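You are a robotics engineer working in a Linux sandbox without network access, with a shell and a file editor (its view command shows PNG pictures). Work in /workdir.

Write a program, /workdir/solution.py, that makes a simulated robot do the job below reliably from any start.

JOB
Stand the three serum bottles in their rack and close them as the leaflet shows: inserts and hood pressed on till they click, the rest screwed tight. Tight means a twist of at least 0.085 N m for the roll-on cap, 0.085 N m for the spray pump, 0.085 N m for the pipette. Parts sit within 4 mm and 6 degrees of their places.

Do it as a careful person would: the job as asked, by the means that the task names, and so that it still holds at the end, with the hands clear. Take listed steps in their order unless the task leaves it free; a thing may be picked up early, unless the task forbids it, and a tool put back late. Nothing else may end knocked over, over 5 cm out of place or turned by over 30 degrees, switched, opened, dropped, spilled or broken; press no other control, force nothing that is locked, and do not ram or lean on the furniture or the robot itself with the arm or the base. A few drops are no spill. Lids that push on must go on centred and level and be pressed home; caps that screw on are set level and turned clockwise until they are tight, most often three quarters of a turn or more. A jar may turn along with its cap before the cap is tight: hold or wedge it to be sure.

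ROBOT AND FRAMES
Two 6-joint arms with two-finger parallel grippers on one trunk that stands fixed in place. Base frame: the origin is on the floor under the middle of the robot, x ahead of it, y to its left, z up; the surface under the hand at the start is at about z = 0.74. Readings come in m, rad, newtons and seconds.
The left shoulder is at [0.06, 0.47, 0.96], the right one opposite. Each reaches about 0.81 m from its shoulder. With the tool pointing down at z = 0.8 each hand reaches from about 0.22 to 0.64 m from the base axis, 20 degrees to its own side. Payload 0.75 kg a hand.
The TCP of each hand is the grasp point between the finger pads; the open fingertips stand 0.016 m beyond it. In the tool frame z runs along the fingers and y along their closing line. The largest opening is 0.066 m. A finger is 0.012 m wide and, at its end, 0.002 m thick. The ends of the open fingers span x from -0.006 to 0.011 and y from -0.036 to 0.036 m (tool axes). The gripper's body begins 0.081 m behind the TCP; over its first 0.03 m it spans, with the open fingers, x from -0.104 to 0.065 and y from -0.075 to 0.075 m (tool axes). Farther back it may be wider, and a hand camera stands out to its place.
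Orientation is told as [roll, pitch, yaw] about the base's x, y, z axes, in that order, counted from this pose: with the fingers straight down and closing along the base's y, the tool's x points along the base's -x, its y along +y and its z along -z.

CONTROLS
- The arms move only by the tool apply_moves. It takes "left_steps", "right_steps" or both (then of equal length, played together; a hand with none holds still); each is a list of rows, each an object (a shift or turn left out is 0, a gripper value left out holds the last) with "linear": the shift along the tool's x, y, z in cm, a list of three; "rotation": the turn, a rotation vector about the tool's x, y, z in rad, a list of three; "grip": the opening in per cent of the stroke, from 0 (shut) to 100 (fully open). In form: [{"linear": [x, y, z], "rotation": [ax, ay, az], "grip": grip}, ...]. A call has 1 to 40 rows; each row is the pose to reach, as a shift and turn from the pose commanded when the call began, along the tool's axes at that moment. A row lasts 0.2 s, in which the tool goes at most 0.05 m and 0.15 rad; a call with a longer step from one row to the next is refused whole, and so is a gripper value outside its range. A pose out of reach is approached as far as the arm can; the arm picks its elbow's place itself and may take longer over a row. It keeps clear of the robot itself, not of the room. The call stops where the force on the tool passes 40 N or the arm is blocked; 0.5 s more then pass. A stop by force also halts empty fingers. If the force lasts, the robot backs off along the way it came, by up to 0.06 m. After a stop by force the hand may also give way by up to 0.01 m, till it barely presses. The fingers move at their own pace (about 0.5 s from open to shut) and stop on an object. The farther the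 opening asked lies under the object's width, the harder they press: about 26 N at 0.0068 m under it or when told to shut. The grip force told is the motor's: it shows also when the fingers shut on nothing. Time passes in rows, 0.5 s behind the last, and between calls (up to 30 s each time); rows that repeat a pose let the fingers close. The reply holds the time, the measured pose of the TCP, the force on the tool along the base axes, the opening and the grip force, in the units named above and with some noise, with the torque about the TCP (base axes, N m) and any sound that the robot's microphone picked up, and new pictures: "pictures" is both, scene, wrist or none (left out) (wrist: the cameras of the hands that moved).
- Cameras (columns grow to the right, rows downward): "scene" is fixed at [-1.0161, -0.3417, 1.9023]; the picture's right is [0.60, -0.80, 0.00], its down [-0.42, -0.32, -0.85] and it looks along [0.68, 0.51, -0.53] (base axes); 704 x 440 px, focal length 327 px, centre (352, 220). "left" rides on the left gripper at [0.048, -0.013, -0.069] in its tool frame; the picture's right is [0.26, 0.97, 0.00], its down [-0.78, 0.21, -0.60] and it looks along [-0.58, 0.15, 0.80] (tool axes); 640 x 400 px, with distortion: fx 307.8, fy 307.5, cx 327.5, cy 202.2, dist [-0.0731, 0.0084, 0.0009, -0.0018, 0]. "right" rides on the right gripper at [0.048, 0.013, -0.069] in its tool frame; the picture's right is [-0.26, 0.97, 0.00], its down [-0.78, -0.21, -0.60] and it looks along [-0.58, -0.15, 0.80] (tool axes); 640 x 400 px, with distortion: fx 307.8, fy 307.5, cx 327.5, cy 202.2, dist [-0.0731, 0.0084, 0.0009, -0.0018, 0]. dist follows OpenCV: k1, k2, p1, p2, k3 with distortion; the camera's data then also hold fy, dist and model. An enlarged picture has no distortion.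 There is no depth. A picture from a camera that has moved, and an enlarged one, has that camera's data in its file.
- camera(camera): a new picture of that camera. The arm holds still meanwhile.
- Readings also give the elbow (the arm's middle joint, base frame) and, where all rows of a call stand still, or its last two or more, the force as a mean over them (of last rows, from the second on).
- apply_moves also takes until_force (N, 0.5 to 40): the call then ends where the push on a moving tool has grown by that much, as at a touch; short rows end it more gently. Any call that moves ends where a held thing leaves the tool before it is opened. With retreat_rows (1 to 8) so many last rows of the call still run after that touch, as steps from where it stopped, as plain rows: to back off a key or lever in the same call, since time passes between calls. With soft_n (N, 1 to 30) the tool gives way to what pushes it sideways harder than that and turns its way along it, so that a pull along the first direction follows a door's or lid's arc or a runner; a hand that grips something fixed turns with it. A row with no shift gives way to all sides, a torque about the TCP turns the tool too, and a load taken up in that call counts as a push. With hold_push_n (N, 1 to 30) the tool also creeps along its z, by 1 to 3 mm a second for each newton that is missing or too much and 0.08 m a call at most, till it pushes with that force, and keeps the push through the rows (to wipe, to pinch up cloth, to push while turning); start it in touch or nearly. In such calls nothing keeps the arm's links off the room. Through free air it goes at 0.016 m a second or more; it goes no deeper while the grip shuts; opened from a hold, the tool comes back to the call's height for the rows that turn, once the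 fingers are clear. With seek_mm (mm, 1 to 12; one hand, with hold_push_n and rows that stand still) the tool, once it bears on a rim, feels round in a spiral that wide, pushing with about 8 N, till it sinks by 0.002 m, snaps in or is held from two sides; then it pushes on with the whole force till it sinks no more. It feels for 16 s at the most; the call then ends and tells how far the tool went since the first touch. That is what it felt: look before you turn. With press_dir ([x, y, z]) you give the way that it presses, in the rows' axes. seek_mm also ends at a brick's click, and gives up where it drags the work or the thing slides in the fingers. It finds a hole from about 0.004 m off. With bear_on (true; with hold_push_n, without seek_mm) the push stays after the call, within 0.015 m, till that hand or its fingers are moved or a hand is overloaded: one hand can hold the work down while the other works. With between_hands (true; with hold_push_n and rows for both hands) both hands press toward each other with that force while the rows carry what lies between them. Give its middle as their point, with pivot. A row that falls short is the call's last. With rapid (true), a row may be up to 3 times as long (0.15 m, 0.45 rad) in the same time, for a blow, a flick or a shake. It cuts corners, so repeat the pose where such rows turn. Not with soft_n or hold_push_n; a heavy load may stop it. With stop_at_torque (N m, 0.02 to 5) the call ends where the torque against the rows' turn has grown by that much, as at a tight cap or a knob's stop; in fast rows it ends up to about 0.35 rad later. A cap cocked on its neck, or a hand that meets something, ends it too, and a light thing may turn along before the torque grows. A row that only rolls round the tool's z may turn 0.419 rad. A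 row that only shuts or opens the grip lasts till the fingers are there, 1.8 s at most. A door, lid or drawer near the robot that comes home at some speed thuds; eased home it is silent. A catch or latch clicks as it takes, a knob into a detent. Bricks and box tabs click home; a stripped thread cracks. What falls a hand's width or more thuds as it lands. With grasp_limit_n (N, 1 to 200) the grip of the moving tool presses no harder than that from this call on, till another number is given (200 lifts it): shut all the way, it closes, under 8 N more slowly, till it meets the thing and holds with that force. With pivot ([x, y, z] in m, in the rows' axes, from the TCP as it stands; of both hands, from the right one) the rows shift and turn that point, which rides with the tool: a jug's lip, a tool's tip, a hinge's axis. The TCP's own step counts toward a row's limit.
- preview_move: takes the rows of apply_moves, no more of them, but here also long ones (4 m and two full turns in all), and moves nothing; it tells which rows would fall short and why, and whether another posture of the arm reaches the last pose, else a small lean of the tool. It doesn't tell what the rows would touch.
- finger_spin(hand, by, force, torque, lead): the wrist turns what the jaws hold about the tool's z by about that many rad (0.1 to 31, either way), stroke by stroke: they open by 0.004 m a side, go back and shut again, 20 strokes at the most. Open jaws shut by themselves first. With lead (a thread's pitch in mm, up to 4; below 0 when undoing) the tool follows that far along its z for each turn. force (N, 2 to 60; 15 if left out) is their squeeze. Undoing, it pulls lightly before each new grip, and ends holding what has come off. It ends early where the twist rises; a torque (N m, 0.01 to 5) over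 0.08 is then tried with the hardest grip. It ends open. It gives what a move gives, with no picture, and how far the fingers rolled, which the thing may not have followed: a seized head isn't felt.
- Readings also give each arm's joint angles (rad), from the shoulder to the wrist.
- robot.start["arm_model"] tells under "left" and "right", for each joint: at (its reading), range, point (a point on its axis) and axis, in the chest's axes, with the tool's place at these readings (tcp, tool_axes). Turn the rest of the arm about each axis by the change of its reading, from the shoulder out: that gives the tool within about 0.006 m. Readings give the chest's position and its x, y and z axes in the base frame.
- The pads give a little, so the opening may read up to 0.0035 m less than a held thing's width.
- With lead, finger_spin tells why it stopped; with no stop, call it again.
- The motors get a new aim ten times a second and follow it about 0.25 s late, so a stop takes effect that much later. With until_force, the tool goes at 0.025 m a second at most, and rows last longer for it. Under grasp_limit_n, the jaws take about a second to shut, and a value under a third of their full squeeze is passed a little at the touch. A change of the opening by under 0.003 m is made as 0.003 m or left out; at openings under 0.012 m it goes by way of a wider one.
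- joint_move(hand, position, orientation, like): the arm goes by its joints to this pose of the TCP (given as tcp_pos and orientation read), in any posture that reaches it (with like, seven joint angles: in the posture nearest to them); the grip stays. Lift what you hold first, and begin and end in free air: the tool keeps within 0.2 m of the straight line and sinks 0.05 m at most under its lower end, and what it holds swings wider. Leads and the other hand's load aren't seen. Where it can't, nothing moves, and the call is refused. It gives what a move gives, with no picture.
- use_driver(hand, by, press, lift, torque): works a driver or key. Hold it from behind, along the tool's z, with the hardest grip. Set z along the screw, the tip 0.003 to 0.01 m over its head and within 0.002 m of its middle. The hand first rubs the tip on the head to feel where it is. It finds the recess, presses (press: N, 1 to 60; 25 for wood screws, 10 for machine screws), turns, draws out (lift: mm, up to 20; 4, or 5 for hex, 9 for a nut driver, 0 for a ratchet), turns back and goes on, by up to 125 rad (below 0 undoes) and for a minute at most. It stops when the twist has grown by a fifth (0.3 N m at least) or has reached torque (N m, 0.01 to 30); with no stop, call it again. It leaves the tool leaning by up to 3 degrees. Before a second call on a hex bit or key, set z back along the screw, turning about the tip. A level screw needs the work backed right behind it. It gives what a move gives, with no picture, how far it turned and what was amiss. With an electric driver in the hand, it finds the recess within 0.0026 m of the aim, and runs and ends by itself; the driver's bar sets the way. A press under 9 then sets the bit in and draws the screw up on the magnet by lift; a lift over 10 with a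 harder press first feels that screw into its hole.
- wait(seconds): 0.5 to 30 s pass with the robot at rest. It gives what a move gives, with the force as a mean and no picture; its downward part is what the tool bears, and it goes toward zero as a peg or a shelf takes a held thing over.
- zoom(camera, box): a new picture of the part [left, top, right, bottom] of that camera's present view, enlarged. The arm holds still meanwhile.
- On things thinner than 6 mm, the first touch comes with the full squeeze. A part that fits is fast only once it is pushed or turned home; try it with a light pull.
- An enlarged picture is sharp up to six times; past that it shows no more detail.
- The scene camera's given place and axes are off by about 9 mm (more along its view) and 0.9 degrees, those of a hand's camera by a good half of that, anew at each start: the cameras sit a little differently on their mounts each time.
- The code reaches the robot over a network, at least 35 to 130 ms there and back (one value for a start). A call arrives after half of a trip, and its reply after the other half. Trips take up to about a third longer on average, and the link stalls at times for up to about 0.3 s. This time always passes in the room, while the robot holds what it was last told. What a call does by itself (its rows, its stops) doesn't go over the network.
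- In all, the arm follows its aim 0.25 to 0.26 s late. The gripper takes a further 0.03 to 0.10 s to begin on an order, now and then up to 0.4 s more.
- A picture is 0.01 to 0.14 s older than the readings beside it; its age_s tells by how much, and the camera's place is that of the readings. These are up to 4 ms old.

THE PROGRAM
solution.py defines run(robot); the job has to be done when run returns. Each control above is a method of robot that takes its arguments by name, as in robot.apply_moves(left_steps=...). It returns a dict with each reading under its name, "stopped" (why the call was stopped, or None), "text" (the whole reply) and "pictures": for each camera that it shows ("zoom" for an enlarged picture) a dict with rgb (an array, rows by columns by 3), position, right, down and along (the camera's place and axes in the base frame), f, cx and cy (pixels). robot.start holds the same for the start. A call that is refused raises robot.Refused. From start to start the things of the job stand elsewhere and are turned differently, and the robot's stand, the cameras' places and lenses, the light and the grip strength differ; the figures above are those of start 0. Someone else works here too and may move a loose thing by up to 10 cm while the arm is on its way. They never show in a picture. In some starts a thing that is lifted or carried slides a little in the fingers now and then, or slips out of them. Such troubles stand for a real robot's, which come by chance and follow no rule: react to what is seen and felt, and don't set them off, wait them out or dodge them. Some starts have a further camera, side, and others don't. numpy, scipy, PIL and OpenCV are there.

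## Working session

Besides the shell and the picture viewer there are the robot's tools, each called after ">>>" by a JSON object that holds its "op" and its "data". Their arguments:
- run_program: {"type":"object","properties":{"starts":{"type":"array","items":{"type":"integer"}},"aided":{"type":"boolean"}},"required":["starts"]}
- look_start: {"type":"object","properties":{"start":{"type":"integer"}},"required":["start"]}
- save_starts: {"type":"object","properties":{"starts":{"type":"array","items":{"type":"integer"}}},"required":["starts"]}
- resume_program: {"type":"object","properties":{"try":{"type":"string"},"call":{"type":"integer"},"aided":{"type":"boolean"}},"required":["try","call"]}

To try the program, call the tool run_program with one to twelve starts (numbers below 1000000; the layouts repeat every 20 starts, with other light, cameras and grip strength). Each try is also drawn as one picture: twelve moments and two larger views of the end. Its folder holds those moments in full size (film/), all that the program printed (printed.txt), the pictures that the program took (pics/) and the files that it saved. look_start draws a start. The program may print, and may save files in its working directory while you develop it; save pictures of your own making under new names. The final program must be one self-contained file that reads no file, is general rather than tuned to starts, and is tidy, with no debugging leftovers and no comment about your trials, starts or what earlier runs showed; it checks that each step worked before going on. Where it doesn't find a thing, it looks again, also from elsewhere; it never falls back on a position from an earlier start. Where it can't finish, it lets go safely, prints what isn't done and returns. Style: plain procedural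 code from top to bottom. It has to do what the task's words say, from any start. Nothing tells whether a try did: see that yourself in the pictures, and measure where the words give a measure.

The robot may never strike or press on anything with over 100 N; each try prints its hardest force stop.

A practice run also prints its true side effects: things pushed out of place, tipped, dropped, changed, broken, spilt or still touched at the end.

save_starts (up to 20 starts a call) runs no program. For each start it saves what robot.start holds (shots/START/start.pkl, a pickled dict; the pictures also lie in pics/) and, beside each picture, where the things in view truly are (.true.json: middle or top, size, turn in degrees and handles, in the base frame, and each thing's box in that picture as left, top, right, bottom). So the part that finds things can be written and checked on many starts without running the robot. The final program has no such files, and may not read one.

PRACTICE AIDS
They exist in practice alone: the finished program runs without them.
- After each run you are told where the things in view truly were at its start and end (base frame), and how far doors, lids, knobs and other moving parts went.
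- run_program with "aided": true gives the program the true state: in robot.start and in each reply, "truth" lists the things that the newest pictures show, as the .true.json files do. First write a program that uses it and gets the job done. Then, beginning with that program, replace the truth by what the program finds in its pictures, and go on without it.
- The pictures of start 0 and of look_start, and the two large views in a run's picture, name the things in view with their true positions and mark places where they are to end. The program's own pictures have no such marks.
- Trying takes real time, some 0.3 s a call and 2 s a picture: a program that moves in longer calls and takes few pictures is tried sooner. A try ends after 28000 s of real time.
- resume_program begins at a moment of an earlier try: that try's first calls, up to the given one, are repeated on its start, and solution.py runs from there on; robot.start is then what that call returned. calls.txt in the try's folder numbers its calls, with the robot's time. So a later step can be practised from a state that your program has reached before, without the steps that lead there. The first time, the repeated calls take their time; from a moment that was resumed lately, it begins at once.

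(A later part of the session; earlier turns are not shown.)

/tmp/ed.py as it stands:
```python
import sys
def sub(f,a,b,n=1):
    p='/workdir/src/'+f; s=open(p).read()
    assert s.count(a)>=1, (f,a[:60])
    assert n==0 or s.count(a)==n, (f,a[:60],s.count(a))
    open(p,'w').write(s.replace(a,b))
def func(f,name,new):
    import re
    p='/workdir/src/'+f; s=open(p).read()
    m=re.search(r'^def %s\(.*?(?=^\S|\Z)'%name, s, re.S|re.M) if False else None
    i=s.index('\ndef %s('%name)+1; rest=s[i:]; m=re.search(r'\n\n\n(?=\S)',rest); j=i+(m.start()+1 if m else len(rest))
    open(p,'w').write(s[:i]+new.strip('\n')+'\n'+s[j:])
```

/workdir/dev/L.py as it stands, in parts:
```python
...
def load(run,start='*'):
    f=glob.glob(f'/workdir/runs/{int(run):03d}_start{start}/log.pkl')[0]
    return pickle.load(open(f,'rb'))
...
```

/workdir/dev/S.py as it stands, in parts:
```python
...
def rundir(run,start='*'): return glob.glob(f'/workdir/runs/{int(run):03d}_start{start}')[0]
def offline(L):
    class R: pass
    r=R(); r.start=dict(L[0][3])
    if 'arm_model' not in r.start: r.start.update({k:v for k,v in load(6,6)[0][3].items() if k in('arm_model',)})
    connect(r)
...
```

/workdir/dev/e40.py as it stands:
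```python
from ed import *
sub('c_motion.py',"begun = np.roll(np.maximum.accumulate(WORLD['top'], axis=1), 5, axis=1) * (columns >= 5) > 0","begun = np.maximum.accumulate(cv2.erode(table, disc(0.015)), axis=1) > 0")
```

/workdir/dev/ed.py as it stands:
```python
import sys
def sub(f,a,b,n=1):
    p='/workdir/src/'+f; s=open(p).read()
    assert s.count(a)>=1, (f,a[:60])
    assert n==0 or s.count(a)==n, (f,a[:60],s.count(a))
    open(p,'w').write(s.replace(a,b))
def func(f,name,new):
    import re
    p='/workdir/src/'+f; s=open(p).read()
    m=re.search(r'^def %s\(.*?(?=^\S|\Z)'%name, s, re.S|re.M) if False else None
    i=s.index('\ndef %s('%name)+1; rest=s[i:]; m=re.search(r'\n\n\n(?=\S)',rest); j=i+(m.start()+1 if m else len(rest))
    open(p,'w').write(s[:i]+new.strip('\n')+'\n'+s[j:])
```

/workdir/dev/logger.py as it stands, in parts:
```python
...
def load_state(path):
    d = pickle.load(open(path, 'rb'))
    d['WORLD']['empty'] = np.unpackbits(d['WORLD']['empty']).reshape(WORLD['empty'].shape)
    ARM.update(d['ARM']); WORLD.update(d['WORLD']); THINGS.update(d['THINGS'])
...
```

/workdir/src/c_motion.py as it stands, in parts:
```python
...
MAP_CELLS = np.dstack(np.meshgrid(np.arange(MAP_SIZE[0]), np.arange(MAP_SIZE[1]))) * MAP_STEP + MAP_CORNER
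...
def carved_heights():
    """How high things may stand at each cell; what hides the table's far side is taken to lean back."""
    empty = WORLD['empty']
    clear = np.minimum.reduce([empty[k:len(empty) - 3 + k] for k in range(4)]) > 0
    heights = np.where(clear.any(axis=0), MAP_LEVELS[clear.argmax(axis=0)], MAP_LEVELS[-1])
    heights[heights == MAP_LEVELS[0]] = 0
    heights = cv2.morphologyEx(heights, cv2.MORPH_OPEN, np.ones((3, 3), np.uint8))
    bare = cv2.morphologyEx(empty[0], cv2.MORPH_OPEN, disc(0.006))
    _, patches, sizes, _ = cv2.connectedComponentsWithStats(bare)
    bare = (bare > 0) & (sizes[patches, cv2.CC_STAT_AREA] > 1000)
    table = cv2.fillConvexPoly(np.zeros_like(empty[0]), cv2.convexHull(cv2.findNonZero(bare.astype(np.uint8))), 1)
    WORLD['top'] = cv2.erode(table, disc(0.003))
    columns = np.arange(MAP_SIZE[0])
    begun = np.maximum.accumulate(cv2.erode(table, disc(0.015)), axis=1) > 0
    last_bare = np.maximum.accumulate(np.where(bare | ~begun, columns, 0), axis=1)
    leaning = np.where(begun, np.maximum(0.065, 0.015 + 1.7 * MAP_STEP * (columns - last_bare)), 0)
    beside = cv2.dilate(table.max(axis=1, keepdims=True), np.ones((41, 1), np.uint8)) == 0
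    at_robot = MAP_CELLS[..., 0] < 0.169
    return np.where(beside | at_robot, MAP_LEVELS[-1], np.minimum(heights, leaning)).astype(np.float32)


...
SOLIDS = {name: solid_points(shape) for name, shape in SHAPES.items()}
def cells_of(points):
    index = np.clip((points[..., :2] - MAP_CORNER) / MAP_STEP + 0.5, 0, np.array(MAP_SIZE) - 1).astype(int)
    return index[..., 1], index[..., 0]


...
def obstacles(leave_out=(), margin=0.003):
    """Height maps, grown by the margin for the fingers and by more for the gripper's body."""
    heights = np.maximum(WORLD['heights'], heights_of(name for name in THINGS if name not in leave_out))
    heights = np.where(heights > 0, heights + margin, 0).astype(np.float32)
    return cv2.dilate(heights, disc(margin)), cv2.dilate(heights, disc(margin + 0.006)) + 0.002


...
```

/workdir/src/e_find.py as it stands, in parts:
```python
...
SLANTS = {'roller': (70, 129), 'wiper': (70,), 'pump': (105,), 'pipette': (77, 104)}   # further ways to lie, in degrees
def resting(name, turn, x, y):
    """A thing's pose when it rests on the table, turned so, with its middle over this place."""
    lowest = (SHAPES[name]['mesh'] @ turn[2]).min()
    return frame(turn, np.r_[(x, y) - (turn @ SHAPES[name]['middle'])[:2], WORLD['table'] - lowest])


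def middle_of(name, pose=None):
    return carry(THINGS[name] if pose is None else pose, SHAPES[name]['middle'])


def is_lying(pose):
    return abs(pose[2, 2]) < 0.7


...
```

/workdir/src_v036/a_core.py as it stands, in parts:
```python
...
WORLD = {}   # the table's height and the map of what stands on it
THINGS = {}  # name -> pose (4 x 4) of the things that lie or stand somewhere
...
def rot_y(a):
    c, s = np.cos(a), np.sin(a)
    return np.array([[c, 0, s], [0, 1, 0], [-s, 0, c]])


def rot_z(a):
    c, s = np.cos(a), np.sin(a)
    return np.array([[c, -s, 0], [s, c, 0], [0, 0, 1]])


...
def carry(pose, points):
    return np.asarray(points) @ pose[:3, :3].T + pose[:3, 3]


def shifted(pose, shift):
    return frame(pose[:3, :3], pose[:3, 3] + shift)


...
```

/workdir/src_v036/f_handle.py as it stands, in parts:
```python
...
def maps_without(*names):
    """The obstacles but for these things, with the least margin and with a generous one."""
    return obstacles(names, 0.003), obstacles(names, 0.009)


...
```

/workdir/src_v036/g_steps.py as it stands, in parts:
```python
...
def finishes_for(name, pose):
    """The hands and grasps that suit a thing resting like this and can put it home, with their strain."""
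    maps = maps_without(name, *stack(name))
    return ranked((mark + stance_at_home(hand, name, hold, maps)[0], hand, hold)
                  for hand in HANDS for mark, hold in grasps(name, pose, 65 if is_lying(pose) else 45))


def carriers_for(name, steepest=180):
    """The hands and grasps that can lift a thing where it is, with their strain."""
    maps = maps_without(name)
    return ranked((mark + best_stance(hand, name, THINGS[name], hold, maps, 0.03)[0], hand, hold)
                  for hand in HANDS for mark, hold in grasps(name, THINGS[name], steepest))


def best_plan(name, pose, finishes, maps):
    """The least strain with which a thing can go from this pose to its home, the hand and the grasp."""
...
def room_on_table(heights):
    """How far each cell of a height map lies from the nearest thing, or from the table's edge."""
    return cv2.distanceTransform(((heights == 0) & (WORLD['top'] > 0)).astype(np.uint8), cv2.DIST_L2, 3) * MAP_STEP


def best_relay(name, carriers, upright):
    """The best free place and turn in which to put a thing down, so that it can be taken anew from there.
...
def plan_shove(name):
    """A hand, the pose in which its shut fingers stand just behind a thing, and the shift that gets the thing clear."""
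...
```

View /workdir/pics/m3.png

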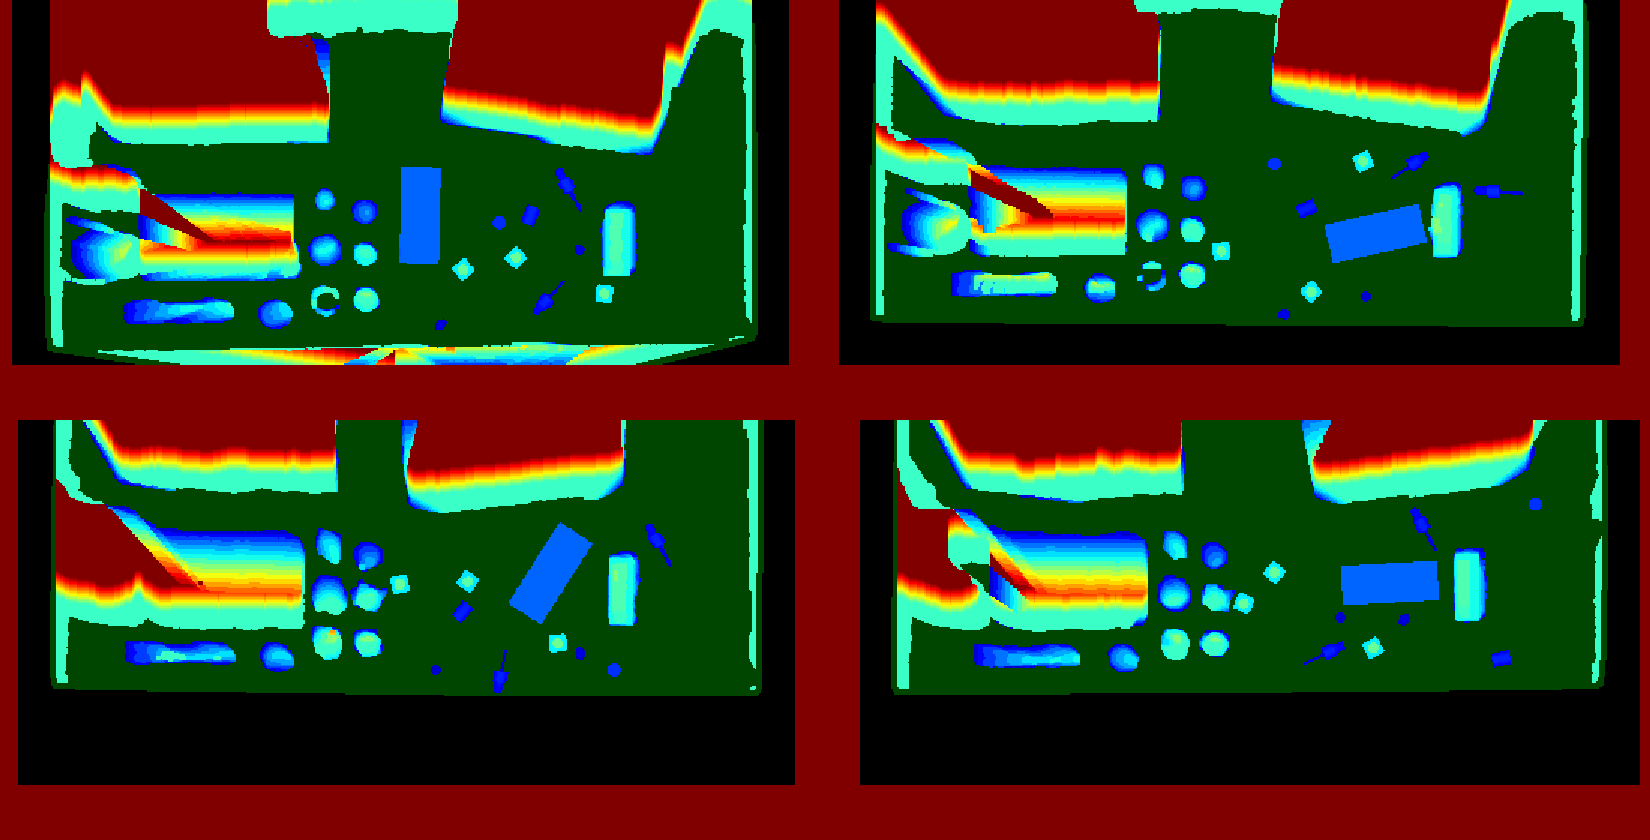

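```bash
cd /workdir/dev; cat > e41.py <<'EOF'
from ed import *
sub('c_motion.py',"""    table = cv2.fillConvexPoly(np.zeros_like(empty[0]), cv2.convexHull(cv2.findNonZero(bare.astype(np.uint8))), 1)
""","""    largest = (patches == 1 + sizes[1:, cv2.CC_STAT_AREA].argmax()).astype(np.uint8)
    table = cv2.fillConvexPoly(largest, cv2.convexHull(cv2.findNonZero(largest)), 1)
""")
EOF
python3 e41.py; cat > m15.py <<'EOF'
from S import *
L=load(36,84); offline(L)
for d in sorted(glob.glob('/workdir/runs/03[56]_start*')):
    f=sorted(glob.glob(d+'/st_rose*'),key=lambda f:int(f.split('_')[-1][:-4]))[0]; load_state(f)
    carved_heights(); ys=MAP_CELLS[WORLD['top']>0]; print(d[-2:],'%.2f %.2f %.2f %.2f'%(ys[:,0].min(),ys[:,0].max(),ys[:,1].min(),ys[:,1].max()),end=' | ')
EOF
python3 m15.py; cat > k8.py <<'EOF'
# Monte Carlo: small parts in every rest pose near where they lie; follow fetch's plan
from S import *
import sys,time,collections
rng=np.random.default_rng(int(sys.argv[1])); C=collections.Counter(); L=load(36,84); offline(L)
for st in (57,58,73,80,81,83,85,86,87):
  for name in sys.argv[2].split(','):
    load_state(sorted(glob.glob(rundir(36,st)+'/st_%s_*'%name),key=lambda f:int(f.split('_')[-1][:-4]))[0]); WORLD['heights']=carved_heights()
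    THINGS0={k:v for k,v in pickle.load(open(sorted(glob.glob(rundir(36,st)+'/st_%s_*'%name),key=lambda f:int(f.split('_')[-1][:-4]))[0],'rb'))['THINGS'].items()}
    THINGS.clear(); THINGS.update(THINGS0)
    if name not in THINGS: continue
    p0=middle_of(name)[:2]; del THINGS[name]
    for tilt in [90,*SLANTS.get(name,())]+([0,180] if name in('cap','hood','wiper') else [0] if name=='roller' else []):
        room=room_on_table(obstacles((),0)[0])
        while True:
            pose=resting(name,rot_z(rng.uniform(0,6.3))@rot_y(np.radians(tilt)),*(p0+rng.normal(size=2)*0.045))
            if room[cells_of(carry(pose,SOLIDS[name]))].min()>0: break
        THINGS[name]=pose; res=''
        for relays in range(5):
            pose=THINGS[name]
            cost,hand,hold=best_plan(name,pose,finishes_for(name,pose),maps_without(name))
            if cost>(2.6 if is_lying(pose) else 1.7)+1.3*relays:
                up=pose[2,2]>0.7; whole,h,g,place=best_relay(name,carriers_for(name,65 if up else 180)[:8],up)
                if whole<cost-0.4: THINGS[name]=place; res+='r'; continue
            if hand: res+='D'; break
            try: h,start,shift=plan_shove(name); THINGS[name]=shifted(pose,shift); res+='s'
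            except Trouble: res+='X'; break
        if res[-1]!='D': print(st,name,tilt,res,middle_of(name)*1000,pose[:3,2])
        C[name,tilt,res]+=1; del THINGS[name]
print(sorted(C.items()))
EOF
(python3 k8.py 1 roller,wiper,cap > /tmp/k8a.txt 2>&1 &) ; timeout 560 python3 k8.py 2 pump,hood,pipette; cat /tmp/k8a.txt
```

```text
75 0.26 0.92 -0.63 0.80 | 76 0.25 0.92 -0.62 0.81 | 77 0.25 0.92 -0.63 0.80 | 78 0.20 0.87 -0.62 0.81 | 79 0.26 0.93 -0.67 0.76 | 80 0.35 0.99 -0.63 0.80 | 81 0.25 0.92 -0.62 0.81 | 82 0.25 0.92 -0.62 0.80 | 87 0.35 0.99 -0.66 0.76 | 94 0.36 0.99 -0.62 0.81 | 57 0.25 0.92 -0.63 0.80 | 58 0.20 0.87 -0.61 0.81 | 73 0.25 0.92 -0.63 0.80 | 76 0.25 0.92 -0.62 0.81 | 79 0.26 0.92 -0.67 0.76 | 80 0.35 0.99 -0.63 0.80 | 81 0.25 0.92 -0.62 0.80 | 83 0.26 0.93 -0.62 0.82 | 84 0.25 0.92 -0.63 0.81 | 85 0.25 0.92 -0.61 0.82 | 86 0.25 0.92 -0.62 0.81 | 87 0.35 0.99 -0.67 0.77 | 57 hood 180 sssss [ 428.88 -107.94  754.41] [-0. -0. -1.]
58 hood 180 sssss [ 399.69 -130.35  753.73] [ 0. -0. -1.]
73 hood 180 X [ 581.24 -319.24  754.71] [-0. -0. -1.]
80 hood 180 sssss [ 423.45 -274.01  752.17] [-0.  0. -1.]
81 hood 180 sssss [ 372.43 -129.5   752.59] [-0. -0. -1.]
83 hood 180 sssss [363.81  68.82 752.43] [-0. -0. -1.]
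85 hood 180 sssss [307.91  82.29 753.79] [-0. -0. -1.]
86 hood 180 sssss [ 333.32 -268.41  753.08] [ 0. -0. -1.]
87 hood 180 sssss [ 477.36 -592.07  754.27] [ 0.  0. -1.]
87 pipette 104 sX [ 646.39 -204.63  752.6 ] [-0.32  0.92 -0.24]
[(('hood', 0, 'D'), 8), (('hood', 0, 'rD'), 1), (('hood', 90, 'D'), 2), (('hood', 90, 'rD'), 6), (('hood', 90, 'srD'), 1), (('hood', 180, 'X'), 1), (('hood', 180, 'sssss'), 8), (('pipette', 77, 'D'), 4), (('pipette', 77, 'rD'), 4), (('pipette', 77, 'ssD'), 1), (('pipette', 90, 'D'), 3), (('pipette', 90, 'rD'), 6), (('pipette', 104, 'rD'), 8), (('pipette', 104, 'sX'), 1), (('pump', 90, 'D'), 3), (('pump', 90, 'rD'), 6), (('pump', 105, 'D'), 1), (('pump', 105, 'rD'), 7), (('pump', 105, 'sD'), 1)]
```

```bash
cd /workdir/dev; cat /tmp/k8a.txt; pgrep -fa k8.py; grep -n "def grasps" -A12 ../src/f_handle.py; grep -n "largest" ../src/c_motion.py; grep -n "free = " -B2 -A5 ../src/h_close.py
```

```text
57 wiper 180 sssss [336.25  80.74 747.76] [-0.  0. -1.]
58 wiper 180 sssss [ 405.5  -233.48  747.08] [ 0.  0. -1.]
73 wiper 180 sssss [331.15 -48.48 748.06] [-0. -0. -1.]
73 cap 180 sssss [ 549.19 -267.99  758.56] [ 0.  0. -1.]
80 roller 129 X [ 546.35 -307.1   748.62] [-0.74  0.24 -0.63]
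80 wiper 180 sssss [400.1   69.77 745.52] [ 0.  0. -1.]
81 wiper 180 sssss [ 322.29 -138.78  745.94] [-0.  0. -1.]
83 wiper 180 sssss [303.79 108.5  745.78] [ 0.  0. -1.]
85 wiper 180 sssss [ 373.48 -178.    747.14] [-0.  0. -1.]
86 wiper 70 X [ 375.61 -204.04  747.45] [-0.16  0.93  0.34]
86 wiper 180 sssss [ 391.34 -274.03  746.43] [ 0.  0. -1.]
87 wiper 180 sssss [ 464.98 -191.16  747.62] [ 0. -0. -1.]
[(('cap', 0, 'D'), 8), (('cap', 0, 'rD'), 1), (('cap', 90, 'D'), 3), (('cap', 90, 'rD'), 6), (('cap', 180, 'rD'), 7), (('cap', 180, 'srD'), 1), (('cap', 180, 'sssss'), 1), (('roller', 0, 'D'), 9), (('roller', 70, 'D'), 7), (('roller', 70, 'rD'), 1), (('roller', 70, 'sD'), 1), (('roller', 90, 'D'), 1), (('roller', 90, 'rD'), 8), (('roller', 129, 'X'), 1), (('roller', 129, 'rD'), 8), (('wiper', 0, 'D'), 7), (('wiper', 0, 'rD'), 2), (('wiper', 70, 'D'), 6), (('wiper', 70, 'X'), 1), (('wiper', 70, 'rD'), 2), (('wiper', 90, 'D'), 4), (('wiper', 90, 'rD'), 5), (('wiper', 180, 'sssss'), 9)]
69:def grasps(name, pose, steepest=180):
70-    """The grasps that suit a thing which rests in this pose, each with a mark against an unusual one."""
71-    if is_lying(pose):
72-        tilts = (45, 50, 55, 60, 65, 72, 80, 90, 100, 107, 114, 121, 128, 135)
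73-        kinds = [(0, 0), (0, 0.018), (0, 0.036)] if name in BOTTLES else [(0, 0), (0.15, 0), (0.3, 0)]
74-    else:
75-        tilts, kinds = (0, 9, 17, 24, 31, 38, 45, 52, 58, 65) if pose[2, 2] > 0 else (122, 135), [(None, 0)]
76-    found = [(2 * (roll or 0) + 30 * lower + 0.25 * (abs(tilt) == steepest), grasp(name, np.radians(tilt), roll, lower))
77-             for roll, lower in kinds for tilt in sorted({s * t for t in tilts for s in (1, -1) if t <= steepest})]
78-    return [(mark, hold) for mark, hold in found if hold is not None]
79-
80-
81-def opening_for(name):
38:    largest = (patches == 1 + sizes[1:, cv2.CC_STAT_AREA].argmax()).astype(np.uint8)
39:    table = cv2.fillConvexPoly(largest, cv2.convexHull(cv2.findNonZero(largest)), 1)
122-
123-    while turned < 8 * np.pi:
124:        free = 2 * np.pi * loose / PITCH - 0.3 - turned
125-        due = free < 0.2 or stroke(12, max(last, first - free), 0.4, 0.11 + 0.15 * np.tan(lean), 1)
126-        if due and stroke(26, first - 0.8, 0.025, TIGHT + 0.1 * np.tan(lean), 3):
127-            slide(hand, shifted(tool_at(first), UP * 0.045))
128-            return hand
129-    raise Trouble('the %s does not get tight' % name)
```

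```bash
cd /workdir; wc -l src/*.py; cat build.py
```

```text
ctx5: run 030: start 3 whole job OK (25 min real, 1004 calls). Bottles catch 18.4 mm above home when >0.6 off centre (invisible step) -> must get below 14 before letting go.
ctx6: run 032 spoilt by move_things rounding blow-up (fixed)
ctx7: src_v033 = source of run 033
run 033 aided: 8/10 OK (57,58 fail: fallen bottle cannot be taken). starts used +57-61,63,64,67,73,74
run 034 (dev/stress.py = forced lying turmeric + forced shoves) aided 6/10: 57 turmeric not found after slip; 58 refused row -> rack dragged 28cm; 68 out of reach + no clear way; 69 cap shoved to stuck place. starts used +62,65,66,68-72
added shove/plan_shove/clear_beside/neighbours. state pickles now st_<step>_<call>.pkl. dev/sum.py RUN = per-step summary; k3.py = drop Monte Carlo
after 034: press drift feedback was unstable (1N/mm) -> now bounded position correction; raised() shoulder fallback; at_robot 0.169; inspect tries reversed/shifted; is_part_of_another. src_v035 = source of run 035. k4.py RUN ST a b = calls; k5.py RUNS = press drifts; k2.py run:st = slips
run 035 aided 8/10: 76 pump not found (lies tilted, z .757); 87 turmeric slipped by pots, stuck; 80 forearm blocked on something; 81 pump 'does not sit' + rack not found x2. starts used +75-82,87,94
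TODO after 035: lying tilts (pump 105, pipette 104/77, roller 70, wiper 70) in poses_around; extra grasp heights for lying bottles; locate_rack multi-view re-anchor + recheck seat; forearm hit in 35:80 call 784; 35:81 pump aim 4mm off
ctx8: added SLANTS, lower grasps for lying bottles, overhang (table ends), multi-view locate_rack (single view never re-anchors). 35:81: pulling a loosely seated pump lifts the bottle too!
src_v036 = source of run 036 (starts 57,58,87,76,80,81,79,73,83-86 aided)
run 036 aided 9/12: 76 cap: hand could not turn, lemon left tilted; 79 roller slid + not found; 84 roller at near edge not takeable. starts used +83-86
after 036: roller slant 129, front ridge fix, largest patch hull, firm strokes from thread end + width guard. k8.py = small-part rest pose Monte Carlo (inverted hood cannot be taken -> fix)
   317 src/a_core.py
   428 src/b_vision.py
   267 src/c_motion.py
    96 src/d_calibrate.py
   236 src/e_find.py
   217 src/f_handle.py
   445 src/g_steps.py
   206 src/h_close.py
  2212 total
import sys,glob
parts=[open(f).read() for f in sorted(glob.glob('/workdir/src/[a-y]_*.py'))]
src=''.join(parts)
for f in sys.argv[1:]: src+='\n\n'+open('/workdir/dev/'+f).read()
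open('/workdir/solution.py','w').write(src)
```

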